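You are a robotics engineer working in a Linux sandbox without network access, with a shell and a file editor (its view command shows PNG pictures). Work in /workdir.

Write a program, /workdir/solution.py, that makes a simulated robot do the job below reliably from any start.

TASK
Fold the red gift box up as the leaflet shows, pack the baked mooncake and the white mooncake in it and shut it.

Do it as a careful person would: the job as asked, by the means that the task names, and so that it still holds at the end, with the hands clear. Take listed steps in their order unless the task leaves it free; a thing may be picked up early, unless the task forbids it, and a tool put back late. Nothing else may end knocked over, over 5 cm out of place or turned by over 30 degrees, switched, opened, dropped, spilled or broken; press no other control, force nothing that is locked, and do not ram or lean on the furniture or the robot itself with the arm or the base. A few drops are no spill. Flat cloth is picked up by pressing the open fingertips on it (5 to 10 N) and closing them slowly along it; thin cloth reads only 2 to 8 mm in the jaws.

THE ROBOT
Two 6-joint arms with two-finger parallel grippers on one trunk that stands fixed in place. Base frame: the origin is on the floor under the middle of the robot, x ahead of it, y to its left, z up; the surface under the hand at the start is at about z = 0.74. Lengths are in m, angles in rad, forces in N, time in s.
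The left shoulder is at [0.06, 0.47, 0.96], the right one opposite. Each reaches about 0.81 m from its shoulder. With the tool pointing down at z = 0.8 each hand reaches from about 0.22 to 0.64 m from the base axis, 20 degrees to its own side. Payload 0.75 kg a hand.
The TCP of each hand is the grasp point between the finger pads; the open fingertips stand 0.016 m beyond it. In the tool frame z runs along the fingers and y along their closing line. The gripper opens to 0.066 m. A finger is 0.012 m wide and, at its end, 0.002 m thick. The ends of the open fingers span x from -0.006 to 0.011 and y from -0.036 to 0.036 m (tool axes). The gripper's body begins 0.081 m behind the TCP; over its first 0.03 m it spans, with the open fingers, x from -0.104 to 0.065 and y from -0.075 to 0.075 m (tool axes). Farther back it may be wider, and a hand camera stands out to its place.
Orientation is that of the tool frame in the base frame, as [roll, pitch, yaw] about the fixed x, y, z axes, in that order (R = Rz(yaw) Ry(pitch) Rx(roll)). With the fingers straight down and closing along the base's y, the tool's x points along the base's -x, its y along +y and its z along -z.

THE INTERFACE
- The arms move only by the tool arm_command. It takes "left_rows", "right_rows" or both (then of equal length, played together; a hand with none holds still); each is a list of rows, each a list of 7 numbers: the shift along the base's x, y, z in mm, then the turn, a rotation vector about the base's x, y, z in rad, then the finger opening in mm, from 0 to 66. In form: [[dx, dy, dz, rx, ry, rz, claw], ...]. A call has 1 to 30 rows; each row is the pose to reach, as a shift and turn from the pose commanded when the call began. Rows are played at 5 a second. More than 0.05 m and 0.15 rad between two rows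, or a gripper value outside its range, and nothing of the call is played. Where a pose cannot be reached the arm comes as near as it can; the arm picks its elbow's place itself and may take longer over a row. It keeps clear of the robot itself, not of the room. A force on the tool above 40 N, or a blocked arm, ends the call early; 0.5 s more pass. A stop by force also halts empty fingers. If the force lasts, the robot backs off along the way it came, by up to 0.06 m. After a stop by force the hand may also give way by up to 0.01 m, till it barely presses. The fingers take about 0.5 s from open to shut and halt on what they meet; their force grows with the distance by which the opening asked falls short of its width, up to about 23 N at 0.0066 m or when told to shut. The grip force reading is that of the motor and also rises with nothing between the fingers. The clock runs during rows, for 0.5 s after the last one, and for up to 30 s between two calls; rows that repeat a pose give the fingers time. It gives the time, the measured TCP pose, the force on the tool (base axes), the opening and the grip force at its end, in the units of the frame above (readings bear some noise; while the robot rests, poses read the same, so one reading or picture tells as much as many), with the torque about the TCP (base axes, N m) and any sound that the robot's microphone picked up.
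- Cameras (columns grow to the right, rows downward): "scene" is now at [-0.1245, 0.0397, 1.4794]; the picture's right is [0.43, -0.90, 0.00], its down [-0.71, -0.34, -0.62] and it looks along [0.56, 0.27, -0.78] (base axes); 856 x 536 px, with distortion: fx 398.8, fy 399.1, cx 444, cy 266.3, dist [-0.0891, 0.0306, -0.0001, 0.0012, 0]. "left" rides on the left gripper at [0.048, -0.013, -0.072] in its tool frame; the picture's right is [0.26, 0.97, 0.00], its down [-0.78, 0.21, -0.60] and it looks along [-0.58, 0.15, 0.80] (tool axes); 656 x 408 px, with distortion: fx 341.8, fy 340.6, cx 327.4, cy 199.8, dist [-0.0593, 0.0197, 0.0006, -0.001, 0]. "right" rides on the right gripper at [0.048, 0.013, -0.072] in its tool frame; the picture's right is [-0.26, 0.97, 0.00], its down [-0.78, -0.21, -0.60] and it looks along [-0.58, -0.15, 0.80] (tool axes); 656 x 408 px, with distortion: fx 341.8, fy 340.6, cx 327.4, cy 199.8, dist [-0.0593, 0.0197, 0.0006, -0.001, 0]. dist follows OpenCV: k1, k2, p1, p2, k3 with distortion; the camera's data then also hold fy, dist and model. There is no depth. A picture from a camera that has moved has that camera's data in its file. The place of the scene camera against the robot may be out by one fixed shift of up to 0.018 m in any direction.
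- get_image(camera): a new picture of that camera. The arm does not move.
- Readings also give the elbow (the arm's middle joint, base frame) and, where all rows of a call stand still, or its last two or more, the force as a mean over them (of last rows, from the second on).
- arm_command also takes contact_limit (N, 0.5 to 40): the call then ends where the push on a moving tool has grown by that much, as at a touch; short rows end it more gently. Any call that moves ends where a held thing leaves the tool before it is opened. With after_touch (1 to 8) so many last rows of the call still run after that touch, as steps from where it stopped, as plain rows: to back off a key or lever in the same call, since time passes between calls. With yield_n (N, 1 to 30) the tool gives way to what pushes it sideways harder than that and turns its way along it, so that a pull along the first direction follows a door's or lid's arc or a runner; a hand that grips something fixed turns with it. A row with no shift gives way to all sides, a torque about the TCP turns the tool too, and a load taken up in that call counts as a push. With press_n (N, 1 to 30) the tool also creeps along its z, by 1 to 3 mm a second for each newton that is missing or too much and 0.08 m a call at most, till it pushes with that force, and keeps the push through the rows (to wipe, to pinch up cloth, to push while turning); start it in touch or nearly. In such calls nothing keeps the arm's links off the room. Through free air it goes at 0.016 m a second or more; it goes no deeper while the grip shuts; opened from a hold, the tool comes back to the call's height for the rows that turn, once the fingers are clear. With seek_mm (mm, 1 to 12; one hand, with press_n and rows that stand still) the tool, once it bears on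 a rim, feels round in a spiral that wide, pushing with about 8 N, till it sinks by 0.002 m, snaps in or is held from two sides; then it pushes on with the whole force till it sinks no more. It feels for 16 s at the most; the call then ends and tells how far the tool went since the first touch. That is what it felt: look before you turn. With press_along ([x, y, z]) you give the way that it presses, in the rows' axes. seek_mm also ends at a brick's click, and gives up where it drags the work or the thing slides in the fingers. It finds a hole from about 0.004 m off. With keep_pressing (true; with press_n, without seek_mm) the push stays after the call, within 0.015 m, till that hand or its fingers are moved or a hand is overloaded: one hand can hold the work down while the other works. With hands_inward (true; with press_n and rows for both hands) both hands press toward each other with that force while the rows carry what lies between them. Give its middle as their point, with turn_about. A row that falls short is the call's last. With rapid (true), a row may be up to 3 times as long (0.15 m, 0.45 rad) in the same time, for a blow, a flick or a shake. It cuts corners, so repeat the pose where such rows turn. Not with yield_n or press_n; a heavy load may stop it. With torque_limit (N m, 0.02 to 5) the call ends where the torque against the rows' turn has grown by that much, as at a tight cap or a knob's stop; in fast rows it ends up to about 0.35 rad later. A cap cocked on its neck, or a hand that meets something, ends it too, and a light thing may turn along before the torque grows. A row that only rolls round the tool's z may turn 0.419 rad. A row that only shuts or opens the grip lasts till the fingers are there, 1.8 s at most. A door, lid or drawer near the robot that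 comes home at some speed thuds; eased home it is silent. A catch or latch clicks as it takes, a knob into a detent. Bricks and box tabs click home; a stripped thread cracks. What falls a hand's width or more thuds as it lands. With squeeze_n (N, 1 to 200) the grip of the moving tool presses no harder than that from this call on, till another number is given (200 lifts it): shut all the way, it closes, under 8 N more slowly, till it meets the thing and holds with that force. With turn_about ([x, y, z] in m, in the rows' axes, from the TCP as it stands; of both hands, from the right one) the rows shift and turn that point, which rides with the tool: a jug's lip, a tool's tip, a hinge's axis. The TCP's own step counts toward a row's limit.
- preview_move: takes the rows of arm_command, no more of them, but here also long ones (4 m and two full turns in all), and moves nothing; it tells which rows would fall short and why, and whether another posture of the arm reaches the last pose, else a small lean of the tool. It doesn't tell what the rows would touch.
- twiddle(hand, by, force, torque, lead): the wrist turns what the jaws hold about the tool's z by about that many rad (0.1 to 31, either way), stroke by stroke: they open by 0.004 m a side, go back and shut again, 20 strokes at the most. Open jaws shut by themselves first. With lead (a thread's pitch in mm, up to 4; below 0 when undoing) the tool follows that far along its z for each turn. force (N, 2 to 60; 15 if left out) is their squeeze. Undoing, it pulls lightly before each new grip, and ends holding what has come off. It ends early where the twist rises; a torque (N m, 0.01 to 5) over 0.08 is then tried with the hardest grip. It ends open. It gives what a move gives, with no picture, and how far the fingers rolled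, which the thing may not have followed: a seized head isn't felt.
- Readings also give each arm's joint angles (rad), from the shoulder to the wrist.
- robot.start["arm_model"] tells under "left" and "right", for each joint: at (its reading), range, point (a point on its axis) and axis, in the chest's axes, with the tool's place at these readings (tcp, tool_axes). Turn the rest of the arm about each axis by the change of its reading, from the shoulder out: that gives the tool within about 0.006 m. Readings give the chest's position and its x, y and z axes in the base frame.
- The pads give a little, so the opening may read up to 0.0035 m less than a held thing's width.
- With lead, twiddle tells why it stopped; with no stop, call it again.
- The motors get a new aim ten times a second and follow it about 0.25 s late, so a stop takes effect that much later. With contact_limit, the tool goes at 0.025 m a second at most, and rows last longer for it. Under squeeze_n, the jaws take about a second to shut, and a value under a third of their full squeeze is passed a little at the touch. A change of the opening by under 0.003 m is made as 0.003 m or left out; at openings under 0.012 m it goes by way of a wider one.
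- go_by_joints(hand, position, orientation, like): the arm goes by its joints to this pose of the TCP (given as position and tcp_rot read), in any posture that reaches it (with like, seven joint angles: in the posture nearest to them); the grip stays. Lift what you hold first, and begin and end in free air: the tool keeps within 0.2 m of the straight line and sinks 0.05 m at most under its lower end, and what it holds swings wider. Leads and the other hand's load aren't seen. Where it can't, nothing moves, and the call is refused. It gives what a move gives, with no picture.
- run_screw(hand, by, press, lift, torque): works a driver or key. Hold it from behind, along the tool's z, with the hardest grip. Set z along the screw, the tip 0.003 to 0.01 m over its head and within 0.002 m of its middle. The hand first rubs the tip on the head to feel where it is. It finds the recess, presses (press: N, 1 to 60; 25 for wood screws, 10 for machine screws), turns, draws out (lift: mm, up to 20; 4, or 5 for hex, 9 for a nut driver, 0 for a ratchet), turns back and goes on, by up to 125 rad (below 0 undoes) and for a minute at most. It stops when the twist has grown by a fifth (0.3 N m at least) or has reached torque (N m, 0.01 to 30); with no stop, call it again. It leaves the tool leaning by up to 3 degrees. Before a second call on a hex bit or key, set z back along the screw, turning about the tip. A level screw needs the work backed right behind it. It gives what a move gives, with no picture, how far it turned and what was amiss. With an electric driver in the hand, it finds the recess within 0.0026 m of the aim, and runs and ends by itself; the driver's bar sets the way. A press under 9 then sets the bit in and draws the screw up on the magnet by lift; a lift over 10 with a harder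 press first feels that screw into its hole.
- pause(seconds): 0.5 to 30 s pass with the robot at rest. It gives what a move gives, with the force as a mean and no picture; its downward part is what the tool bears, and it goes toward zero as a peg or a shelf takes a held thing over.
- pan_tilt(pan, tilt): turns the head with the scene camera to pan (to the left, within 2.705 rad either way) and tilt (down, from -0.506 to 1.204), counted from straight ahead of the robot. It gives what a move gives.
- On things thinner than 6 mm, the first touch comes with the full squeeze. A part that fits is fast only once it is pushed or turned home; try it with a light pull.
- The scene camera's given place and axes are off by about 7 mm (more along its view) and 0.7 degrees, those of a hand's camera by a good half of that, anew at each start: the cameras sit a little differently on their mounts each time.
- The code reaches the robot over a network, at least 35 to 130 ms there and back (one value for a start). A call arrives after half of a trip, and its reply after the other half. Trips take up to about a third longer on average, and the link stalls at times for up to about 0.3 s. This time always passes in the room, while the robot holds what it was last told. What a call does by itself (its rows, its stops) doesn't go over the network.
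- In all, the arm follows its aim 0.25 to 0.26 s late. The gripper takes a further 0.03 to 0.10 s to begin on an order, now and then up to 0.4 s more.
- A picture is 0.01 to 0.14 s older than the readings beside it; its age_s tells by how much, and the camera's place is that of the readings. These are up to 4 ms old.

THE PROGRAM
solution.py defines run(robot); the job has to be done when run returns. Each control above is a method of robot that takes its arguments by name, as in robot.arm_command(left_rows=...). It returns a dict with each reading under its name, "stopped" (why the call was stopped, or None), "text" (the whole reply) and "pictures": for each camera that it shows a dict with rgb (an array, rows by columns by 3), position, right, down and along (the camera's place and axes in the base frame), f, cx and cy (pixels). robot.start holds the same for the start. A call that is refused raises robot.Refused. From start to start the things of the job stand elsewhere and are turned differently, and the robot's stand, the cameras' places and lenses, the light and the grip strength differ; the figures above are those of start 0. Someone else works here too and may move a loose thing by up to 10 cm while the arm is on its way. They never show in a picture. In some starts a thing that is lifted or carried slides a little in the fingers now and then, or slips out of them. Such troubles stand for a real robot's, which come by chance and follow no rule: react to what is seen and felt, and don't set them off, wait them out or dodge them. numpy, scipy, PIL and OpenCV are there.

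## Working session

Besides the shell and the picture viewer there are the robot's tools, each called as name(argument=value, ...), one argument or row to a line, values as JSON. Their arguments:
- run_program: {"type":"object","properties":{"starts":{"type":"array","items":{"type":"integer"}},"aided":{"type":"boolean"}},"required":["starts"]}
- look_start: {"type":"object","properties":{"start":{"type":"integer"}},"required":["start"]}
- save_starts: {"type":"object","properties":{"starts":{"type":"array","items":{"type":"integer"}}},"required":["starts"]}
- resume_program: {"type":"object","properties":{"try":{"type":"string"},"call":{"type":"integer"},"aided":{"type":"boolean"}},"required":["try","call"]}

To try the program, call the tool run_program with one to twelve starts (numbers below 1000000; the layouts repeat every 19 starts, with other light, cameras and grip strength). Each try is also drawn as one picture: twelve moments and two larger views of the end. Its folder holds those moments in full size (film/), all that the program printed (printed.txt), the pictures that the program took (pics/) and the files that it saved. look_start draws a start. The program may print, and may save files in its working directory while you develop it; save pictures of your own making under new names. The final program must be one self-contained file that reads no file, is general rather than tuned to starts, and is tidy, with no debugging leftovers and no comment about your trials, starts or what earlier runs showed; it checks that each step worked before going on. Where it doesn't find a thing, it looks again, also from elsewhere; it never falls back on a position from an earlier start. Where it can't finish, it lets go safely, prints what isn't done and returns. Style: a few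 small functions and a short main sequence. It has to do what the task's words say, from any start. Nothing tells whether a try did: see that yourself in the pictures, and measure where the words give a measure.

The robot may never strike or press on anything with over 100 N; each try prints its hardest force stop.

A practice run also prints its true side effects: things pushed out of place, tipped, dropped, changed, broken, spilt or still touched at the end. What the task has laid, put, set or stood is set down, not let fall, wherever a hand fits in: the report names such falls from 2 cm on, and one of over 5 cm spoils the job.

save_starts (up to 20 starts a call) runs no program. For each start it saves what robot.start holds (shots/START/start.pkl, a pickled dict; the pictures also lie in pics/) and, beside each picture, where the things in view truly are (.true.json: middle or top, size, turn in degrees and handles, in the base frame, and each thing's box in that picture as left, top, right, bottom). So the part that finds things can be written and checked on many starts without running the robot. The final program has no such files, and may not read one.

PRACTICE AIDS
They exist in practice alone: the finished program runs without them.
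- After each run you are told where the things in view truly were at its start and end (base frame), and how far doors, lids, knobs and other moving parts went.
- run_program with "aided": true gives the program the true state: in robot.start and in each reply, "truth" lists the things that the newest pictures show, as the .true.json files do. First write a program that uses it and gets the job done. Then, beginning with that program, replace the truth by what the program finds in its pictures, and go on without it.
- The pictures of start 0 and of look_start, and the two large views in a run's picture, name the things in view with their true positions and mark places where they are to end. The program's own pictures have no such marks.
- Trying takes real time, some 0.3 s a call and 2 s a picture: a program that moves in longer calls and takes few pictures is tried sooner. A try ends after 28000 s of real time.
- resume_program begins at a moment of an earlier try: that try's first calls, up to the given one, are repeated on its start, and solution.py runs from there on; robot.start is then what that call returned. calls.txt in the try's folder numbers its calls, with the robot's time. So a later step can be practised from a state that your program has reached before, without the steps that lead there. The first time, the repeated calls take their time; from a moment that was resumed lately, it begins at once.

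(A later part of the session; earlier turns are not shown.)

run_program(
  starts=[90,91,92,93,94,95,96,97,98,99,100,101],
  aided=true,
)

```text
start 90: the program ran to its end; ended at 1602 s after 720 calls; force stops 0; side effects: none; picture: runs/117_start90/film.png
truly, at the start (base frame, m): red gift box middle [0.4, 0.252, 0.741], turned -85.0 degrees; baked mooncake middle [0.474, 0.043, 0.755], turned 11.0 degrees; red gift box inside top [0.402, 0.253, 0.743], turned -85.0 degrees; white mooncake middle [0.444, -0.14, 0.755], turned -34.0 degrees; red gift box left front ear middle [0.313, 0.352, 0.741], turned to -0.0 degrees (shut 90.0, open 0.0); red gift box left side middle [0.39, 0.359, 0.741], turned to -0.0 degrees (shut 90.0, open 0.0); red gift box front wall middle [0.323, 0.245, 0.741], turned to -0.0 degrees (shut 90.0, open 0.0); red gift box wall top middle [0.295, 0.242, 0.741], turned to -0.0 degrees (shut 90.0, open 0.0); red gift box inner wall middle [0.266, 0.24, 0.741], turned to -0.0 degrees (shut 90.0, open 0.0); red gift box left back ear middle [0.466, 0.366, 0.741], turned to 0.0 degrees (shut 90.0, open 0.0); red gift box back wall middle [0.477, 0.26, 0.741], turned to -0.0 degrees (shut 90.0, open 0.0); red gift box right front ear middle [0.333, 0.138, 0.741], turned to -0.0 degrees (shut 90.0, open 0.0); red gift box right side middle [0.411, 0.146, 0.741], turned to -0.0 degrees (shut 90.0, open 0.0); red gift box left lid wing middle [0.542, 0.361, 0.741], turned to 0.0 degrees (shut 90.0, open 0.0); red gift box lid middle [0.549, 0.267, 0.741], turned to -0.0 degrees (shut 90.0, open 0.0); red gift box right back ear middle [0.487, 0.153, 0.741], turned to 0.0 degrees (shut 90.0, open 0.0)
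truly, at the end (base frame, m): red gift box middle [0.395, -0.072, 0.741], turned -1.0 degrees; red gift box wall top middle [0.394, -0.121, 0.793], turned to 88.4 degrees (shut 90.0, open 0.0); red gift box front wall middle [0.394, -0.124, 0.767], turned to 89.4 degrees (shut 90.0, open 0.0); red gift box lid flap middle [0.394, -0.113, 0.773], turned to 88.1 degrees (shut 90.0, open 0.0); red gift box inner wall middle [0.394, -0.117, 0.768], turned to 90.8 degrees (shut 90.0, open 0.0); red gift box left lid wing middle [0.318, -0.066, 0.776], turned to 89.2 degrees (shut 90.0, open 0.0); red gift box left side middle [0.314, -0.071, 0.767], turned to 90.9 degrees (shut 90.0, open 0.0); red gift box lid middle [0.395, -0.065, 0.793], turned to 91.4 degrees (shut 90.0, open 0.0); red gift box left back ear middle [0.343, -0.023, 0.767], turned to 89.5 degrees (shut 90.0, open 0.0); red gift box right lid wing middle [0.47, -0.069, 0.776], turned to 97.6 degrees (shut 90.0, open 0.0); red gift box right side middle [0.476, -0.074, 0.767], turned to 90.8 degrees (shut 90.0, open 0.0); red gift box back wall middle [0.396, -0.02, 0.767], turned to 87.4 degrees (shut 90.0, open 0.0); red gift box right back ear middle [0.448, -0.025, 0.767], turned to 89.5 degrees (shut 90.0, open 0.0); altar set leaflet middle [0.641, -0.13, 0.873], turned 90.0 degrees; gift box leaflet middle [0.629, 0.618, 0.873], turned -94.0 degrees
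truly, parts that move: red gift box left front ear turns from 90 (shut) to 0 (open) degrees: -0 at the start, -73.7 to 167.5 on the way, 89.6 at the end; red gift box left side turns from 90 (shut) to 0 (open) degrees: -0 at the start, -0 to 159.5 on the way, 90.9 at the end; red gift box front wall turns from 90 (shut) to 0 (open) degrees: -0 at the start, -0.2 to 90.6 on the way, 89.4 at the end; red gift box wall top turns from 90 (shut) to 0 (open) degrees: -0 at the start, -0 to 98 on the way, 88.4 at the end; red gift box inner wall turns from 90 (shut) to 0 (open) degrees: -0 at the start, -1.5 to 109.1 on the way, 90.8 at the end; red gift box left back ear turns from 90 (shut) to 0 (open) degrees: 0 at the start, -73.7 to 160.4 on the way, 89.5 at the end; red gift box back wall turns from 90 (shut) to 0 (open) degrees: -0 at the start, -0.1 to 90.6 on the way, 87.4 at the end; red gift box right front ear turns from 90 (shut) to 0 (open) degrees: -0 at the start, -77 to 165.5 on the way, 89.6 at the end
shut back=90 flap=84 lid=89 | back=87.4 lid=91.4 flap=88.1 wing+=97.6 wing-=89.2 front=89.4 tab [-44.07, 0.72]

start 91: the program ran to its end; ended at 1440 s after 687 calls; force stops 0; side effects: none; picture: runs/117_start91/film.png
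truly, at the start (base frame, m): red gift box middle [0.422, 0.168, 0.741], turned -74.0 degrees; baked mooncake middle [0.483, -0.116, 0.755], turned 177.0 degrees; red gift box inside top [0.423, 0.169, 0.743], turned -74.0 degrees; white mooncake middle [0.385, -0.075, 0.755], turned 59.0 degrees; red gift box wall top middle [0.32, 0.138, 0.741], turned to -0.0 degrees (shut 90.0, open 0.0); red gift box front wall middle [0.347, 0.146, 0.741], turned to -0.0 degrees (shut 90.0, open 0.0); red gift box inner wall middle [0.292, 0.13, 0.741], turned to -0.0 degrees (shut 90.0, open 0.0); red gift box left front ear middle [0.317, 0.249, 0.741], turned to -0.0 degrees (shut 90.0, open 0.0); red gift box right front ear middle [0.377, 0.043, 0.741], turned to -0.0 degrees (shut 90.0, open 0.0); red gift box left side middle [0.391, 0.271, 0.741], turned to -0.0 degrees (shut 90.0, open 0.0); red gift box right side middle [0.452, 0.065, 0.741], turned to -0.0 degrees (shut 90.0, open 0.0); red gift box back wall middle [0.496, 0.19, 0.741], turned to -0.0 degrees (shut 90.0, open 0.0); red gift box left back ear middle [0.465, 0.292, 0.741], turned to 0.0 degrees (shut 90.0, open 0.0); red gift box right back ear middle [0.525, 0.087, 0.741], turned to 0.0 degrees (shut 90.0, open 0.0); red gift box lid middle [0.565, 0.21, 0.741], turned to -0.0 degrees (shut 90.0, open 0.0); red gift box left lid wing middle [0.54, 0.301, 0.741], turned to 0.0 degrees (shut 90.0, open 0.0)
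truly, at the end (base frame, m): red gift box middle [0.408, -0.068, 0.741], turned 1.0 degrees; red gift box wall top middle [0.409, -0.116, 0.793], turned to 80.9 degrees (shut 90.0, open 0.0); red gift box front wall middle [0.409, -0.119, 0.767], turned to 89.5 degrees (shut 90.0, open 0.0); red gift box inner wall middle [0.409, -0.112, 0.768], turned to 98.2 degrees (shut 90.0, open 0.0); red gift box lid flap middle [0.408, -0.108, 0.77], turned to 86.7 degrees (shut 90.0, open 0.0); red gift box left lid wing middle [0.332, -0.064, 0.774], turned to 92.4 degrees (shut 90.0, open 0.0); red gift box left side middle [0.327, -0.069, 0.767], turned to 90.5 degrees (shut 90.0, open 0.0); red gift box lid middle [0.408, -0.061, 0.792], turned to 93.0 degrees (shut 90.0, open 0.0); red gift box left back ear middle [0.354, -0.02, 0.767], turned to 89.5 degrees (shut 90.0, open 0.0); red gift box right lid wing middle [0.483, -0.062, 0.775], turned to 97.2 degrees (shut 90.0, open 0.0); red gift box back wall middle [0.407, -0.015, 0.767], turned to 87.6 degrees (shut 90.0, open 0.0); red gift box right side middle [0.489, -0.067, 0.767], turned to 90.4 degrees (shut 90.0, open 0.0); red gift box right back ear middle [0.46, -0.018, 0.767], turned to 89.5 degrees (shut 90.0, open 0.0); altar set leaflet middle [0.691, -0.23, 0.873], turned 90.0 degrees; gift box leaflet middle [0.694, 0.522, 0.873], turned -90.0 degrees
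truly, parts that move: red gift box wall top turns from 90 (shut) to 0 (open) degrees: -0 at the start, -0 to 98.4 on the way, 80.9 at the end; red gift box front wall turns from 90 (shut) to 0 (open) degrees: -0 at the start, -0.2 to 90.6 on the way, 89.5 at the end; red gift box inner wall turns from 90 (shut) to 0 (open) degrees: -0 at the start, -1.2 to 107.6 on the way, 98.2 at the end; red gift box left front ear turns from 90 (shut) to 0 (open) degrees: -0 at the start, -73.6 to 164.1 on the way, 89.6 at the end; red gift box right front ear turns from 90 (shut) to 0 (open) degrees: -0 at the start, -70.9 to 165.3 on the way, 89.6 at the end; red gift box left side turns from 90 (shut) to 0 (open) degrees: -0 at the start, -0 to 159.5 on the way, 90.5 at the end; red gift box right side turns from 90 (shut) to 0 (open) degrees: -0 at the start, -0 to 158.6 on the way, 90.4 at the end; red gift box back wall turns from 90 (shut) to 0 (open) degrees: -0 at the start, -0.4 to 90.5 on the way, 87.6 at the end
shut back=90 flap=84 lid=91 | back=87.6 lid=93.0 flap=86.7 wing+=97.2 wing-=92.4 front=89.5 tab [-44.07, 1.6]

start 92: the program ran to its end; ended at 1459 s after 692 calls; force stops 0; side effects: none; picture: runs/117_start92/film.png
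truly, at the start (base frame, m): red gift box middle [0.441, 0.205, 0.741], turned -12.0 degrees; baked mooncake middle [0.414, -0.091, 0.755], turned -27.0 degrees; red gift box inside top [0.441, 0.207, 0.743], turned -12.0 degrees; white mooncake middle [0.461, -0.22, 0.755], turned -89.0 degrees; red gift box left side middle [0.336, 0.228, 0.741], turned to -0.0 degrees (shut 90.0, open 0.0); red gift box left back ear middle [0.353, 0.303, 0.741], turned to 0.0 degrees (shut 90.0, open 0.0); red gift box back wall middle [0.457, 0.281, 0.741], turned to -0.0 degrees (shut 90.0, open 0.0); red gift box inner wall middle [0.413, 0.074, 0.741], turned to -0.0 degrees (shut 90.0, open 0.0); red gift box left front ear middle [0.32, 0.152, 0.741], turned to -0.0 degrees (shut 90.0, open 0.0); red gift box left lid wing middle [0.381, 0.373, 0.741], turned to 0.0 degrees (shut 90.0, open 0.0); red gift box front wall middle [0.425, 0.13, 0.741], turned to -0.0 degrees (shut 90.0, open 0.0); red gift box lid middle [0.473, 0.351, 0.741], turned to -0.0 degrees (shut 90.0, open 0.0); red gift box wall top middle [0.419, 0.101, 0.741], turned to -0.0 degrees (shut 90.0, open 0.0); red gift box right side middle [0.546, 0.182, 0.741], turned to -0.0 degrees (shut 90.0, open 0.0); red gift box right back ear middle [0.562, 0.258, 0.741], turned to 0.0 degrees (shut 90.0, open 0.0); red gift box lid flap middle [0.487, 0.417, 0.741], turned to -0.0 degrees (shut 90.0, open 0.0)
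truly, at the end (base frame, m): red gift box middle [0.402, -0.077, 0.741], turned 0.0 degrees; white mooncake middle [0.436, -0.069, 0.758], turned -88.0 degrees; red gift box wall top middle [0.402, -0.126, 0.793], turned to 89.5 degrees (shut 90.0, open 0.0); red gift box front wall middle [0.402, -0.129, 0.767], turned to 89.4 degrees (shut 90.0, open 0.0); red gift box inner wall middle [0.402, -0.122, 0.767], turned to 89.7 degrees (shut 90.0, open 0.0); red gift box lid flap middle [0.402, -0.117, 0.77], turned to 86.3 degrees (shut 90.0, open 0.0); red gift box left side middle [0.321, -0.077, 0.767], turned to 90.5 degrees (shut 90.0, open 0.0); red gift box left lid wing middle [0.326, -0.072, 0.774], turned to 93.6 degrees (shut 90.0, open 0.0); red gift box lid middle [0.402, -0.07, 0.792], turned to 93.4 degrees (shut 90.0, open 0.0); red gift box left back ear middle [0.349, -0.029, 0.767], turned to 89.5 degrees (shut 90.0, open 0.0); red gift box right lid wing middle [0.478, -0.072, 0.774], turned to 95.1 degrees (shut 90.0, open 0.0); red gift box back wall middle [0.402, -0.024, 0.767], turned to 87.6 degrees (shut 90.0, open 0.0); red gift box right side middle [0.484, -0.077, 0.767], turned to 90.5 degrees (shut 90.0, open 0.0); altar set leaflet middle [0.691, -0.23, 0.873], turned 90.0 degrees; gift box leaflet middle [0.699, 0.53, 0.873], turned -90.0 degrees
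truly, parts that move: red gift box left side turns from 90 (shut) to 0 (open) degrees: -0 at the start, -2.8 to 158.6 on the way, 90.5 at the end; red gift box left back ear turns from 90 (shut) to 0 (open) degrees: 0 at the start, -70.8 to 163.7 on the way, 89.5 at the end; red gift box back wall turns from 90 (shut) to 0 (open) degrees: -0 at the start, -0.1 to 90.6 on the way, 87.6 at the end; red gift box inner wall turns from 90 (shut) to 0 (open) degrees: -0 at the start, -1.3 to 109.2 on the way, 89.7 at the end; red gift box left front ear turns from 90 (shut) to 0 (open) degrees: -0 at the start, -70.8 to 165.8 on the way, 89.6 at the end; red gift box left lid wing turns from 90 (shut) to 0 (open) degrees: 0 at the start, 0 to 164.4 on the way, 93.6 at the end; red gift box front wall turns from 90 (shut) to 0 (open) degrees: -0 at the start, -0.1 to 90.5 on the way, 89.4 at the end; red gift box lid turns from 90 (shut) to 0 (open) degrees: -0 at the start, -0.5 to 93.4 on the way, 93.4 at the end
shut back=90 flap=84 lid=91 | back=87.6 lid=93.4 flap=86.3 wing+=95.1 wing-=93.6 front=89.4 tab [-44.06, 0.59]

start 93: the program ran to its end; ended at 1508 s after 705 calls; force stops 0; side effects: none; picture: runs/117_start93/film.png
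truly, at the start (base frame, m): red gift box middle [0.415, 0.246, 0.741], turned 156.0 degrees; baked mooncake middle [0.45, -0.065, 0.755], turned -84.0 degrees; red gift box inside top [0.414, 0.244, 0.743], turned 156.0 degrees; white mooncake middle [0.451, -0.201, 0.755], turned 5.0 degrees; red gift box lid flap middle [0.327, 0.048, 0.741], turned to -0.0 degrees (shut 90.0, open 0.0); red gift box lid middle [0.354, 0.11, 0.741], turned to -0.0 degrees (shut 90.0, open 0.0); red gift box left lid wing middle [0.439, 0.069, 0.741], turned to 0.0 degrees (shut 90.0, open 0.0); red gift box right lid wing middle [0.267, 0.146, 0.741], turned to 0.0 degrees (shut 90.0, open 0.0); red gift box back wall middle [0.383, 0.175, 0.741], turned to -0.0 degrees (shut 90.0, open 0.0); red gift box right back ear middle [0.286, 0.22, 0.741], turned to 0.0 degrees (shut 90.0, open 0.0); red gift box right side middle [0.317, 0.29, 0.741], turned to -0.0 degrees (shut 90.0, open 0.0); red gift box front wall middle [0.446, 0.317, 0.741], turned to -0.0 degrees (shut 90.0, open 0.0); red gift box right front ear middle [0.349, 0.36, 0.741], turned to -0.0 degrees (shut 90.0, open 0.0); red gift box left back ear middle [0.481, 0.132, 0.741], turned to 0.0 degrees (shut 90.0, open 0.0); red gift box left side middle [0.513, 0.202, 0.741], turned to -0.0 degrees (shut 90.0, open 0.0); red gift box wall top middle [0.458, 0.343, 0.741], turned to -0.0 degrees (shut 90.0, open 0.0)
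truly, at the end (base frame, m): red gift box middle [0.401, -0.068, 0.741], turned -1.0 degrees; red gift box wall top middle [0.401, -0.117, 0.793], turned to 88.9 degrees (shut 90.0, open 0.0); red gift box front wall middle [0.401, -0.12, 0.767], turned to 89.4 degrees (shut 90.0, open 0.0); red gift box inner wall middle [0.401, -0.113, 0.767], turned to 90.3 degrees (shut 90.0, open 0.0); red gift box lid flap middle [0.401, -0.108, 0.767], turned to 84.6 degrees (shut 90.0, open 0.0); red gift box left side middle [0.32, -0.067, 0.767], turned to 90.1 degrees (shut 90.0, open 0.0); red gift box left lid wing middle [0.325, -0.062, 0.773], turned to 90.9 degrees (shut 90.0, open 0.0); red gift box lid middle [0.401, -0.061, 0.79], turned to 95.1 degrees (shut 90.0, open 0.0); red gift box left back ear middle [0.349, -0.019, 0.767], turned to 89.5 degrees (shut 90.0, open 0.0); red gift box right lid wing middle [0.477, -0.063, 0.773], turned to 93.8 degrees (shut 90.0, open 0.0); red gift box back wall middle [0.402, -0.015, 0.767], turned to 87.7 degrees (shut 90.0, open 0.0); red gift box right side middle [0.483, -0.069, 0.767], turned to 90.1 degrees (shut 90.0, open 0.0); red gift box right back ear middle [0.455, -0.02, 0.767], turned to 89.5 degrees (shut 90.0, open 0.0); altar set leaflet middle [0.641, -0.18, 0.873], turned 90.0 degrees; gift box leaflet middle [0.648, 0.58, 0.873], turned -90.0 degrees
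truly, parts that move: red gift box lid flap turns from 90 (shut) to 0 (open) degrees: -0 at the start, -0.1 to 116.7 on the way, 84.6 at the end; red gift box lid turns from 90 (shut) to 0 (open) degrees: -0 at the start, -1 to 95.1 on the way, 95.1 at the end; red gift box left lid wing turns from 90 (shut) to 0 (open) degrees: 0 at the start, 0 to 159.7 on the way, 90.9 at the end; red gift box right lid wing turns from 90 (shut) to 0 (open) degrees: 0 at the start, 0 to 165.1 on the way, 93.8 at the end; red gift box back wall turns from 90 (shut) to 0 (open) degrees: -0 at the start, -0.2 to 90.5 on the way, 87.7 at the end; red gift box right back ear turns from 90 (shut) to 0 (open) degrees: 0 at the start, -77.1 to 166.7 on the way, 89.5 at the end; red gift box right side turns from 90 (shut) to 0 (open) degrees: -0 at the start, -0 to 160.6 on the way, 90.1 at the end; red gift box front wall turns from 90 (shut) to 0 (open) degrees: -0 at the start, -0.2 to 90.5 on the way, 89.4 at the end
shut back=90 flap=84 lid=92 | back=87.7 lid=95.1 flap=84.6 wing+=93.8 wing-=90.9 bear-=89.5 front=89.4 tab [-44.06, 0.66]

start 94: the program ran to its end; ended at 1454 s after 698 calls; force stops 0; side effects: none; picture: runs/117_start94/film.png
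truly, at the start (base frame, m): red gift box middle [0.5, 0.283, 0.741], turned -74.0 degrees; baked mooncake middle [0.466, 0.067, 0.755], turned -120.0 degrees; red gift box inside top [0.502, 0.284, 0.743], turned -74.0 degrees; white mooncake middle [0.364, 0.069, 0.755], turned 90.0 degrees; red gift box left front ear middle [0.396, 0.365, 0.741], turned to -0.0 degrees (shut 90.0, open 0.0); red gift box wall top middle [0.398, 0.254, 0.741], turned to -0.0 degrees (shut 90.0, open 0.0); red gift box inner wall middle [0.371, 0.246, 0.741], turned to -0.0 degrees (shut 90.0, open 0.0); red gift box front wall middle [0.426, 0.262, 0.741], turned to -0.0 degrees (shut 90.0, open 0.0); red gift box left side middle [0.471, 0.386, 0.741], turned to -0.0 degrees (shut 90.0, open 0.0); red gift box left back ear middle [0.545, 0.407, 0.741], turned to 0.0 degrees (shut 90.0, open 0.0); red gift box right front ear middle [0.456, 0.159, 0.741], turned to -0.0 degrees (shut 90.0, open 0.0); red gift box back wall middle [0.575, 0.305, 0.741], turned to -0.0 degrees (shut 90.0, open 0.0); red gift box right side middle [0.53, 0.18, 0.741], turned to -0.0 degrees (shut 90.0, open 0.0); red gift box left lid wing middle [0.62, 0.416, 0.741], turned to 0.0 degrees (shut 90.0, open 0.0); red gift box right back ear middle [0.604, 0.202, 0.741], turned to 0.0 degrees (shut 90.0, open 0.0); red gift box lid middle [0.644, 0.325, 0.741], turned to -0.0 degrees (shut 90.0, open 0.0)
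truly, at the end (base frame, m): red gift box middle [0.408, -0.074, 0.741], turned 0.0 degrees; red gift box wall top middle [0.408, -0.122, 0.793], turned to 87.2 degrees (shut 90.0, open 0.0); red gift box front wall middle [0.408, -0.126, 0.767], turned to 89.4 degrees (shut 90.0, open 0.0); red gift box inner wall middle [0.408, -0.118, 0.768], turned to 92.0 degrees (shut 90.0, open 0.0); red gift box lid flap middle [0.408, -0.114, 0.77], turned to 86.3 degrees (shut 90.0, open 0.0); red gift box left side middle [0.327, -0.074, 0.767], turned to 90.4 degrees (shut 90.0, open 0.0); red gift box left lid wing middle [0.332, -0.069, 0.774], turned to 94.1 degrees (shut 90.0, open 0.0); red gift box lid middle [0.408, -0.067, 0.792], turned to 93.4 degrees (shut 90.0, open 0.0); red gift box left back ear middle [0.355, -0.025, 0.767], turned to 89.5 degrees (shut 90.0, open 0.0); red gift box right lid wing middle [0.483, -0.069, 0.774], turned to 96.1 degrees (shut 90.0, open 0.0); red gift box back wall middle [0.408, -0.021, 0.767], turned to 87.6 degrees (shut 90.0, open 0.0); red gift box right side middle [0.489, -0.074, 0.767], turned to 90.5 degrees (shut 90.0, open 0.0); red gift box right back ear middle [0.46, -0.025, 0.767], turned to 89.5 degrees (shut 90.0, open 0.0)
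truly, parts that move: red gift box left front ear turns from 90 (shut) to 0 (open) degrees: -0 at the start, -68.3 to 164.9 on the way, 89.6 at the end; red gift box wall top turns from 90 (shut) to 0 (open) degrees: -0 at the start, -0.1 to 98.2 on the way, 87.2 at the end; red gift box inner wall turns from 90 (shut) to 0 (open) degrees: -0 at the start, -0.8 to 109.5 on the way, 92 at the end; red gift box front wall turns from 90 (shut) to 0 (open) degrees: -0 at the start, -0.2 to 90.6 on the way, 89.4 at the end; red gift box left side turns from 90 (shut) to 0 (open) degrees: -0 at the start, -0 to 157.8 on the way, 90.4 at the end; red gift box left back ear turns from 90 (shut) to 0 (open) degrees: 0 at the start, -68.2 to 161.4 on the way, 89.5 at the end; red gift box right front ear turns from 90 (shut) to 0 (open) degrees: -0 at the start, -68.7 to 166.1 on the way, 89.6 at the end; red gift box back wall turns from 90 (shut) to 0 (open) degrees: -0 at the start, -0.1 to 90.5 on the way, 87.6 at the end
shut back=89 flap=84 lid=94 | back=87.6 lid=93.4 flap=86.3 wing+=96.1 wing-=94.1 bear-=89.5 front=89.4 tab [-44.07, 0.87]

start 95: the program ran to its end; ended at 1738 s after 828 calls; force stops 0; side effects: none; picture: runs/117_start95/film.png
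truly, at the start (base frame, m): red gift box middle [0.414, 0.255, 0.741], turned 141.0 degrees; baked mooncake middle [0.396, -0.024, 0.755], turned 17.0 degrees; red gift box inside top [0.413, 0.254, 0.743], turned 141.0 degrees; white mooncake middle [0.411, -0.13, 0.755], turned -55.0 degrees; red gift box right front ear middle [0.38, 0.383, 0.741], turned to -0.0 degrees (shut 90.0, open 0.0); red gift box right side middle [0.331, 0.322, 0.741], turned to -0.0 degrees (shut 90.0, open 0.0); red gift box wall top middle [0.481, 0.338, 0.741], turned to -0.0 degrees (shut 90.0, open 0.0); red gift box front wall middle [0.463, 0.315, 0.741], turned to -0.0 degrees (shut 90.0, open 0.0); red gift box inner wall middle [0.499, 0.36, 0.741], turned to -0.0 degrees (shut 90.0, open 0.0); red gift box right back ear middle [0.283, 0.262, 0.741], turned to 0.0 degrees (shut 90.0, open 0.0); red gift box back wall middle [0.366, 0.195, 0.741], turned to -0.0 degrees (shut 90.0, open 0.0); red gift box left front ear middle [0.546, 0.248, 0.741], turned to -0.0 degrees (shut 90.0, open 0.0); red gift box lid flap middle [0.279, 0.086, 0.741], turned to -0.0 degrees (shut 90.0, open 0.0); gift box leaflet middle [0.592, 0.629, 0.873], turned -90.0 degrees; red gift box left side middle [0.498, 0.188, 0.741], turned to -0.0 degrees (shut 90.0, open 0.0); red gift box right lid wing middle [0.246, 0.196, 0.741], turned to 0.0 degrees (shut 90.0, open 0.0)
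truly, at the end (base frame, m): red gift box middle [0.395, -0.077, 0.741], turned 1.0 degrees; red gift box wall top middle [0.395, -0.125, 0.793], turned to 88.4 degrees (shut 90.0, open 0.0); red gift box front wall middle [0.395, -0.129, 0.767], turned to 89.4 degrees (shut 90.0, open 0.0); red gift box inner wall middle [0.395, -0.122, 0.768], turned to 90.8 degrees (shut 90.0, open 0.0); red gift box lid flap middle [0.395, -0.117, 0.769], turned to 86.0 degrees (shut 90.0, open 0.0); red gift box left side middle [0.313, -0.078, 0.767], turned to 90.4 degrees (shut 90.0, open 0.0); red gift box left lid wing middle [0.319, -0.072, 0.774], turned to 93.2 degrees (shut 90.0, open 0.0); red gift box lid middle [0.395, -0.07, 0.791], turned to 93.7 degrees (shut 90.0, open 0.0); red gift box left back ear middle [0.342, -0.029, 0.767], turned to 89.5 degrees (shut 90.0, open 0.0); red gift box right lid wing middle [0.469, -0.071, 0.774], turned to 98.0 degrees (shut 90.0, open 0.0); red gift box right side middle [0.476, -0.076, 0.767], turned to 90.5 degrees (shut 90.0, open 0.0); red gift box back wall middle [0.394, -0.024, 0.767], turned to 87.6 degrees (shut 90.0, open 0.0); red gift box right back ear middle [0.447, -0.028, 0.767], turned to 89.5 degrees (shut 90.0, open 0.0); altar set leaflet middle [0.6, -0.135, 0.873], turned 88.0 degrees; gift box leaflet middle [0.592, 0.63, 0.873], turned -90.0 degrees
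truly, parts that move: red gift box right front ear turns from 90 (shut) to 0 (open) degrees: -0 at the start, -76.6 to 166.3 on the way, 89.6 at the end; red gift box right side turns from 90 (shut) to 0 (open) degrees: -0 at the start, -0 to 160.4 on the way, 90.5 at the end; red gift box wall top turns from 90 (shut) to 0 (open) degrees: -0 at the start, -0 to 98.4 on the way, 88.4 at the end; red gift box front wall turns from 90 (shut) to 0 (open) degrees: -0 at the start, -0.3 to 90.6 on the way, 89.4 at the end; red gift box inner wall turns from 90 (shut) to 0 (open) degrees: -0 at the start, -1.4 to 109.2 on the way, 90.8 at the end; red gift box right back ear turns from 90 (shut) to 0 (open) degrees: 0 at the start, -76.5 to 166.6 on the way, 89.5 at the end; red gift box back wall turns from 90 (shut) to 0 (open) degrees: -0 at the start, -0.1 to 90.5 on the way, 87.6 at the end; red gift box left front ear turns from 90 (shut) to 0 (open) degrees: -0 at the start, -48.6 to 165.9 on the way, 89.6 at the end
shut back=90 flap=84 lid=92 | back=87.6 lid=93.7 flap=86.0 wing+=98.0 wing-=93.2 bear-=89.5 front=89.4 tab [-44.07, 0.72]

start 96: the program ran to its end; ended at 1628 s after 793 calls; force stops 0; side effects: none; picture: runs/117_start96/film.png
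truly, at the start (base frame, m): red gift box middle [0.438, 0.278, 0.741], turned -101.0 degrees; baked mooncake middle [0.492, 0.055, 0.755], turned 72.0 degrees; red gift box inside top [0.44, 0.277, 0.743], turned -101.0 degrees; white mooncake middle [0.375, 0.058, 0.755], turned -150.0 degrees; red gift box wall top middle [0.334, 0.298, 0.741], turned to -0.0 degrees (shut 90.0, open 0.0); red gift box front wall middle [0.362, 0.293, 0.741], turned to -0.0 degrees (shut 90.0, open 0.0); red gift box inner wall middle [0.306, 0.304, 0.741], turned to -0.0 degrees (shut 90.0, open 0.0); red gift box left front ear middle [0.383, 0.398, 0.741], turned to -0.0 degrees (shut 90.0, open 0.0); red gift box left side middle [0.459, 0.383, 0.741], turned to -0.0 degrees (shut 90.0, open 0.0); red gift box right front ear middle [0.341, 0.188, 0.741], turned to -0.0 degrees (shut 90.0, open 0.0); red gift box right side middle [0.417, 0.173, 0.741], turned to -0.0 degrees (shut 90.0, open 0.0); red gift box back wall middle [0.514, 0.263, 0.741], turned to -0.0 degrees (shut 90.0, open 0.0); red gift box left back ear middle [0.534, 0.368, 0.741], turned to 0.0 degrees (shut 90.0, open 0.0); red gift box right back ear middle [0.493, 0.158, 0.741], turned to 0.0 degrees (shut 90.0, open 0.0); red gift box lid middle [0.584, 0.249, 0.741], turned to -0.0 degrees (shut 90.0, open 0.0); red gift box left lid wing middle [0.605, 0.341, 0.741], turned to 0.0 degrees (shut 90.0, open 0.0)
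truly, at the end (base frame, m): red gift box middle [0.403, -0.069, 0.741], turned 2.0 degrees; red gift box wall top middle [0.405, -0.117, 0.793], turned to 88.2 degrees (shut 90.0, open 0.0); red gift box front wall middle [0.405, -0.121, 0.767], turned to 89.4 degrees (shut 90.0, open 0.0); red gift box inner wall middle [0.405, -0.113, 0.768], turned to 91.0 degrees (shut 90.0, open 0.0); red gift box lid flap middle [0.404, -0.109, 0.768], turned to 85.2 degrees (shut 90.0, open 0.0); red gift box left side middle [0.322, -0.071, 0.767], turned to 90.5 degrees (shut 90.0, open 0.0); red gift box left lid wing middle [0.327, -0.066, 0.773], turned to 92.2 degrees (shut 90.0, open 0.0); red gift box lid middle [0.403, -0.062, 0.791], turned to 94.6 degrees (shut 90.0, open 0.0); red gift box left back ear middle [0.349, -0.022, 0.767], turned to 89.5 degrees (shut 90.0, open 0.0); red gift box back wall middle [0.402, -0.016, 0.767], turned to 87.7 degrees (shut 90.0, open 0.0); red gift box right lid wing middle [0.479, -0.061, 0.773], turned to 93.3 degrees (shut 90.0, open 0.0); red gift box right side middle [0.484, -0.066, 0.767], turned to 90.5 degrees (shut 90.0, open 0.0); red gift box right back ear middle [0.454, -0.019, 0.767], turned to 89.5 degrees (shut 90.0, open 0.0); gift box leaflet middle [0.58, 0.667, 0.873], turned -94.0 degrees
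truly, parts that move: red gift box wall top turns from 90 (shut) to 0 (open) degrees: -0 at the start, -0.1 to 98.4 on the way, 88.2 at the end; red gift box front wall turns from 90 (shut) to 0 (open) degrees: -0 at the start, -0.3 to 90.6 on the way, 89.4 at the end; red gift box inner wall turns from 90 (shut) to 0 (open) degrees: -0 at the start, -1.4 to 110 on the way, 91 at the end; red gift box left front ear turns from 90 (shut) to 0 (open) degrees: -0 at the start, -70.9 to 167.6 on the way, 89.6 at the end; red gift box left side turns from 90 (shut) to 0 (open) degrees: -0 at the start, -0 to 158.6 on the way, 90.5 at the end; red gift box right front ear turns from 90 (shut) to 0 (open) degrees: -0 at the start, -68.6 to 167 on the way, 89.6 at the end; red gift box right side turns from 90 (shut) to 0 (open) degrees: -0 at the start, -0 to 157.9 on the way, 90.5 at the end; red gift box back wall turns from 90 (shut) to 0 (open) degrees: -0 at the start, -0.5 to 90.5 on the way, 87.7 at the end
TROUBLE pack_cake ('white',) the cake has slipped from the fingers | back=42 box [403. -69. 741.] 2 t0
shut back=90 flap=84 lid=92 | back=87.7 lid=94.6 flap=85.2 wing+=93.3 wing-=92.2 bear+=89.5 front=89.4 tab [-44.07, 0.75]

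start 97: the program ran to its end; ended at 1547 s after 728 calls; force stops 0; side effects: none; picture: runs/117_start97/film.png
truly, at the start (base frame, m): red gift box middle [0.37, 0.329, 0.741], turned 56.0 degrees; baked mooncake middle [0.439, -0.107, 0.755], turned -16.0 degrees; red gift box inside top [0.369, 0.33, 0.743], turned 56.0 degrees; white mooncake middle [0.292, 0.063, 0.755], turned -56.0 degrees; red gift box right back ear middle [0.366, 0.461, 0.741], turned to 0.0 degrees (shut 90.0, open 0.0); red gift box right side middle [0.43, 0.418, 0.741], turned to -0.0 degrees (shut 90.0, open 0.0); red gift box back wall middle [0.306, 0.372, 0.741], turned to -0.0 degrees (shut 90.0, open 0.0); red gift box right lid wing middle [0.297, 0.492, 0.741], turned to 0.0 degrees (shut 90.0, open 0.0); red gift box lid middle [0.246, 0.412, 0.741], turned to -0.0 degrees (shut 90.0, open 0.0); red gift box right front ear middle [0.494, 0.375, 0.741], turned to -0.0 degrees (shut 90.0, open 0.0); red gift box front wall middle [0.434, 0.286, 0.741], turned to -0.0 degrees (shut 90.0, open 0.0); red gift box left front ear middle [0.375, 0.197, 0.741], turned to -0.0 degrees (shut 90.0, open 0.0); red gift box wall top middle [0.458, 0.27, 0.741], turned to -0.0 degrees (shut 90.0, open 0.0); red gift box lid flap middle [0.19, 0.45, 0.741], turned to -0.0 degrees (shut 90.0, open 0.0); red gift box left back ear middle [0.247, 0.283, 0.741], turned to 0.0 degrees (shut 90.0, open 0.0); red gift box left side middle [0.31, 0.24, 0.741], turned to -0.0 degrees (shut 90.0, open 0.0)
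truly, at the end (base frame, m): red gift box middle [0.393, -0.057, 0.741], turned 4.0 degrees; red gift box wall top middle [0.396, -0.105, 0.793], turned to 86.4 degrees (shut 90.0, open 0.0); red gift box front wall middle [0.397, -0.109, 0.767], turned to 89.4 degrees (shut 90.0, open 0.0); red gift box lid flap middle [0.396, -0.097, 0.773], turned to 87.8 degrees (shut 90.0, open 0.0); red gift box inner wall middle [0.396, -0.101, 0.768], turned to 92.7 degrees (shut 90.0, open 0.0); red gift box left lid wing middle [0.317, -0.057, 0.776], turned to 93.9 degrees (shut 90.0, open 0.0); red gift box left side middle [0.312, -0.062, 0.767], turned to 90.2 degrees (shut 90.0, open 0.0); red gift box lid middle [0.393, -0.05, 0.793], turned to 91.8 degrees (shut 90.0, open 0.0); red gift box left back ear middle [0.337, -0.012, 0.767], turned to 89.5 degrees (shut 90.0, open 0.0); red gift box right lid wing middle [0.468, -0.047, 0.776], turned to 95.5 degrees (shut 90.0, open 0.0); red gift box right side middle [0.474, -0.052, 0.767], turned to 90.4 degrees (shut 90.0, open 0.0); red gift box back wall middle [0.39, -0.004, 0.767], turned to 87.5 degrees (shut 90.0, open 0.0); red gift box right back ear middle [0.443, -0.005, 0.767], turned to 89.5 degrees (shut 90.0, open 0.0); altar set leaflet middle [0.591, -0.13, 0.873], turned 90.0 degrees; gift box leaflet middle [0.601, 0.626, 0.873], turned -90.0 degrees
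truly, parts that move: red gift box right back ear turns from 90 (shut) to 0 (open) degrees: 0 at the start, -76.6 to 166.2 on the way, 89.5 at the end; red gift box right side turns from 90 (shut) to 0 (open) degrees: -0 at the start, -0 to 160.4 on the way, 90.4 at the end; red gift box back wall turns from 90 (shut) to 0 (open) degrees: -0 at the start, -0.2 to 90.5 on the way, 87.5 at the end; red gift box right lid wing turns from 90 (shut) to 0 (open) degrees: 0 at the start, 0 to 172 on the way, 95.5 at the end; red gift box lid turns from 90 (shut) to 0 (open) degrees: -0 at the start, -1.2 to 91.8 on the way, 91.8 at the end; red gift box right front ear turns from 90 (shut) to 0 (open) degrees: -0 at the start, -76.6 to 167.3 on the way, 89.6 at the end; red gift box front wall turns from 90 (shut) to 0 (open) degrees: -0 at the start, -0.3 to 90.6 on the way, 89.4 at the end; red gift box left front ear turns from 90 (shut) to 0 (open) degrees: -0 at the start, -35.9 to 164.1 on the way, 89.6 at the end
shut back=90 flap=84 lid=90 | back=87.5 lid=91.8 flap=87.8 wing+=95.5 wing-=93.9 front=89.4 tab [-43.99, 0.96]

start 98: the program ran to its end; ended at 1708 s after 793 calls; force stops 0; side effects: none; picture: runs/117_start98/film.png
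truly, at the start (base frame, m): red gift box middle [0.429, 0.227, 0.741], turned -102.0 degrees; baked mooncake middle [0.336, 0.006, 0.755], turned 37.0 degrees; red gift box inside top [0.431, 0.227, 0.743], turned -102.0 degrees; white mooncake middle [0.435, -0.06, 0.755], turned 73.0 degrees; red gift box left front ear middle [0.375, 0.347, 0.741], turned to -0.0 degrees (shut 90.0, open 0.0); red gift box left side middle [0.451, 0.332, 0.741], turned to -0.0 degrees (shut 90.0, open 0.0); red gift box left back ear middle [0.526, 0.316, 0.741], turned to 0.0 degrees (shut 90.0, open 0.0); red gift box front wall middle [0.353, 0.243, 0.741], turned to -0.0 degrees (shut 90.0, open 0.0); red gift box wall top middle [0.325, 0.248, 0.741], turned to -0.0 degrees (shut 90.0, open 0.0); red gift box inner wall middle [0.297, 0.254, 0.741], turned to -0.0 degrees (shut 90.0, open 0.0); red gift box right side middle [0.407, 0.122, 0.741], turned to -0.0 degrees (shut 90.0, open 0.0); red gift box right front ear middle [0.331, 0.138, 0.741], turned to -0.0 degrees (shut 90.0, open 0.0); red gift box right back ear middle [0.482, 0.107, 0.741], turned to 0.0 degrees (shut 90.0, open 0.0); red gift box back wall middle [0.505, 0.211, 0.741], turned to -0.0 degrees (shut 90.0, open 0.0); gift box leaflet middle [0.628, 0.58, 0.873], turned -92.0 degrees; red gift box left lid wing middle [0.597, 0.289, 0.741], turned to 0.0 degrees (shut 90.0, open 0.0)
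truly, at the end (base frame, m): red gift box middle [0.402, -0.071, 0.741], turned 1.0 degrees; red gift box wall top middle [0.403, -0.12, 0.793], turned to 85.2 degrees (shut 90.0, open 0.0); red gift box front wall middle [0.403, -0.123, 0.767], turned to 89.5 degrees (shut 90.0, open 0.0); red gift box inner wall middle [0.403, -0.116, 0.768], turned to 94.0 degrees (shut 90.0, open 0.0); red gift box lid flap middle [0.403, -0.112, 0.767], turned to 84.6 degrees (shut 90.0, open 0.0); red gift box left side middle [0.321, -0.072, 0.767], turned to 90.4 degrees (shut 90.0, open 0.0); red gift box left lid wing middle [0.326, -0.067, 0.773], turned to 94.0 degrees (shut 90.0, open 0.0); red gift box lid middle [0.402, -0.064, 0.79], turned to 95.1 degrees (shut 90.0, open 0.0); red gift box left back ear middle [0.349, -0.024, 0.767], turned to 89.5 degrees (shut 90.0, open 0.0); red gift box right lid wing middle [0.477, -0.065, 0.773], turned to 96.9 degrees (shut 90.0, open 0.0); red gift box back wall middle [0.402, -0.019, 0.767], turned to 87.7 degrees (shut 90.0, open 0.0); red gift box right side middle [0.484, -0.071, 0.767], turned to 90.4 degrees (shut 90.0, open 0.0); red gift box right back ear middle [0.455, -0.022, 0.767], turned to 89.5 degrees (shut 90.0, open 0.0); altar set leaflet middle [0.641, -0.18, 0.873], turned 90.0 degrees; gift box leaflet middle [0.628, 0.58, 0.873], turned -92.0 degrees
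truly, parts that move: red gift box left front ear turns from 90 (shut) to 0 (open) degrees: -0 at the start, -74 to 168.4 on the way, 89.6 at the end; red gift box left side turns from 90 (shut) to 0 (open) degrees: -0 at the start, -0 to 159.6 on the way, 90.4 at the end; red gift box left back ear turns from 90 (shut) to 0 (open) degrees: 0 at the start, -73.9 to 162 on the way, 89.5 at the end; red gift box front wall turns from 90 (shut) to 0 (open) degrees: -0 at the start, -0.2 to 90.6 on the way, 89.5 at the end; red gift box wall top turns from 90 (shut) to 0 (open) degrees: -0 at the start, -0 to 98.4 on the way, 85.2 at the end; red gift box inner wall turns from 90 (shut) to 0 (open) degrees: -0 at the start, -1.4 to 109.9 on the way, 94 at the end; red gift box right side turns from 90 (shut) to 0 (open) degrees: -0 at the start, -0 to 157.8 on the way, 90.4 at the end; red gift box right front ear turns from 90 (shut) to 0 (open) degrees: -0 at the start, -68.3 to 168.5 on the way, 89.6 at the end
shut back=90 flap=84 lid=93 | back=87.7 lid=95.1 flap=84.6 wing+=96.9 wing-=94.0 front=89.5 tab [-44.09, 1.09]

start 99: the program ran to its end; ended at 1514 s after 693 calls; force stops 0; side effects: none; picture: runs/117_start99/film.png
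truly, at the start (base frame, m): red gift box middle [0.488, 0.297, 0.741], turned -77.0 degrees; baked mooncake middle [0.398, -0.089, 0.755], turned -83.0 degrees; red gift box inside top [0.489, 0.298, 0.743], turned -77.0 degrees; white mooncake middle [0.396, 0.07, 0.755], turned 85.0 degrees; red gift box left side middle [0.463, 0.402, 0.741], turned to -0.0 degrees (shut 90.0, open 0.0); red gift box left front ear middle [0.388, 0.384, 0.741], turned to -0.0 degrees (shut 90.0, open 0.0); red gift box left back ear middle [0.538, 0.419, 0.741], turned to 0.0 degrees (shut 90.0, open 0.0); red gift box front wall middle [0.412, 0.28, 0.741], turned to -0.0 degrees (shut 90.0, open 0.0); red gift box wall top middle [0.384, 0.273, 0.741], turned to -0.0 degrees (shut 90.0, open 0.0); red gift box back wall middle [0.563, 0.315, 0.741], turned to -0.0 degrees (shut 90.0, open 0.0); red gift box inner wall middle [0.356, 0.267, 0.741], turned to -0.0 degrees (shut 90.0, open 0.0); red gift box right front ear middle [0.436, 0.176, 0.741], turned to -0.0 degrees (shut 90.0, open 0.0); red gift box left lid wing middle [0.614, 0.424, 0.741], turned to 0.0 degrees (shut 90.0, open 0.0); red gift box lid middle [0.633, 0.331, 0.741], turned to -0.0 degrees (shut 90.0, open 0.0); red gift box right side middle [0.512, 0.193, 0.741], turned to -0.0 degrees (shut 90.0, open 0.0); red gift box right back ear middle [0.587, 0.211, 0.741], turned to 0.0 degrees (shut 90.0, open 0.0)
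truly, at the end (base frame, m): red gift box middle [0.406, -0.071, 0.741], turned 0.0 degrees; red gift box wall top middle [0.406, -0.12, 0.793], turned to 84.6 degrees (shut 90.0, open 0.0); red gift box front wall middle [0.406, -0.123, 0.767], turned to 89.5 degrees (shut 90.0, open 0.0); red gift box inner wall middle [0.406, -0.116, 0.768], turned to 94.5 degrees (shut 90.0, open 0.0); red gift box lid flap middle [0.406, -0.112, 0.765], turned to 83.6 degrees (shut 90.0, open 0.0); red gift box left side middle [0.325, -0.072, 0.767], turned to 90.2 degrees (shut 90.0, open 0.0); red gift box left lid wing middle [0.33, -0.066, 0.772], turned to 93.5 degrees (shut 90.0, open 0.0); red gift box lid middle [0.406, -0.064, 0.789], turned to 96.1 degrees (shut 90.0, open 0.0); red gift box left back ear middle [0.353, -0.023, 0.767], turned to 89.6 degrees (shut 90.0, open 0.0); red gift box right lid wing middle [0.48, -0.065, 0.772], turned to 98.3 degrees (shut 90.0, open 0.0); red gift box back wall middle [0.406, -0.019, 0.767], turned to 87.8 degrees (shut 90.0, open 0.0); red gift box right side middle [0.487, -0.071, 0.767], turned to 90.3 degrees (shut 90.0, open 0.0); red gift box right back ear middle [0.459, -0.023, 0.767], turned to 89.5 degrees (shut 90.0, open 0.0)
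truly, parts that move: red gift box left side turns from 90 (shut) to 0 (open) degrees: -0 at the start, -0 to 159.6 on the way, 90.2 at the end; red gift box left front ear turns from 90 (shut) to 0 (open) degrees: -0 at the start, -74 to 163.9 on the way, 89.6 at the end; red gift box left back ear turns from 90 (shut) to 0 (open) degrees: 0 at the start, -74 to 165.5 on the way, 89.6 at the end; red gift box front wall turns from 90 (shut) to 0 (open) degrees: -0 at the start, -0.1 to 90.5 on the way, 89.5 at the end; red gift box wall top turns from 90 (shut) to 0 (open) degrees: -0 at the start, -0.1 to 97.7 on the way, 84.6 at the end; red gift box back wall turns from 90 (shut) to 0 (open) degrees: -0 at the start, -0.2 to 90.5 on the way, 87.8 at the end; red gift box inner wall turns from 90 (shut) to 0 (open) degrees: -0 at the start, -0.3 to 108.8 on the way, 94.5 at the end; red gift box right front ear turns from 90 (shut) to 0 (open) degrees: -0 at the start, -77.4 to 167.8 on the way, 89.6 at the end
TROUBLE lay_out () the cake has slipped from the fingers |  box [488. 297. 741.] -77 t0
shut back=90 flap=84 lid=94 | back=87.8 lid=96.1 flap=83.6 wing+=98.3 wing-=93.5 front=89.5 tab [-44.01, 1.16]

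start 100: the program ran to its end; ended at 1727 s after 807 calls; force stops 1, the hardest at 40 N; side effects: none; picture: runs/117_start100/film.png
truly, at the start (base frame, m): red gift box middle [0.353, 0.338, 0.741], turned -92.0 degrees; baked mooncake middle [0.35, 0.093, 0.755], turned -165.0 degrees; red gift box inside top [0.355, 0.338, 0.743], turned -92.0 degrees; white mooncake middle [0.372, -0.036, 0.755], turned -83.0 degrees; red gift box left front ear middle [0.279, 0.448, 0.741], turned to -0.0 degrees (shut 90.0, open 0.0); red gift box left side middle [0.356, 0.445, 0.741], turned to -0.0 degrees (shut 90.0, open 0.0); red gift box right front ear middle [0.272, 0.234, 0.741], turned to -0.0 degrees (shut 90.0, open 0.0); red gift box front wall middle [0.276, 0.341, 0.741], turned to -0.0 degrees (shut 90.0, open 0.0); red gift box wall top middle [0.247, 0.342, 0.741], turned to -0.0 degrees (shut 90.0, open 0.0); red gift box right side middle [0.349, 0.231, 0.741], turned to -0.0 degrees (shut 90.0, open 0.0); red gift box inner wall middle [0.218, 0.343, 0.741], turned to -0.0 degrees (shut 90.0, open 0.0); red gift box left back ear middle [0.433, 0.443, 0.741], turned to 0.0 degrees (shut 90.0, open 0.0); red gift box back wall middle [0.43, 0.336, 0.741], turned to -0.0 degrees (shut 90.0, open 0.0); red gift box right back ear middle [0.426, 0.229, 0.741], turned to 0.0 degrees (shut 90.0, open 0.0); red gift box left lid wing middle [0.508, 0.428, 0.741], turned to 0.0 degrees (shut 90.0, open 0.0); altar set leaflet middle [0.591, -0.08, 0.873], turned 90.0 degrees
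truly, at the end (base frame, m): red gift box middle [0.388, -0.079, 0.741], turned -1.0 degrees; red gift box wall top middle [0.387, -0.127, 0.793], turned to 85.8 degrees (shut 90.0, open 0.0); red gift box front wall middle [0.387, -0.131, 0.767], turned to 89.5 degrees (shut 90.0, open 0.0); red gift box inner wall middle [0.387, -0.124, 0.768], turned to 93.4 degrees (shut 90.0, open 0.0); red gift box lid flap middle [0.387, -0.119, 0.77], turned to 86.4 degrees (shut 90.0, open 0.0); red gift box left lid wing middle [0.312, -0.073, 0.774], turned to 92.3 degrees (shut 90.0, open 0.0); red gift box left side middle [0.307, -0.078, 0.767], turned to 91.2 degrees (shut 90.0, open 0.0); red gift box lid middle [0.388, -0.072, 0.792], turned to 93.3 degrees (shut 90.0, open 0.0); red gift box left back ear middle [0.336, -0.03, 0.766], turned to 89.5 degrees (shut 90.0, open 0.0); red gift box right lid wing middle [0.463, -0.075, 0.774], turned to 95.8 degrees (shut 90.0, open 0.0); red gift box right side middle [0.469, -0.08, 0.767], turned to 90.4 degrees (shut 90.0, open 0.0); red gift box back wall middle [0.389, -0.026, 0.767], turned to 87.6 degrees (shut 90.0, open 0.0); red gift box right back ear middle [0.441, -0.031, 0.767], turned to 89.5 degrees (shut 90.0, open 0.0); altar set leaflet middle [0.591, -0.08, 0.873], turned 90.0 degrees; gift box leaflet middle [0.599, 0.68, 0.873], turned -90.0 degrees
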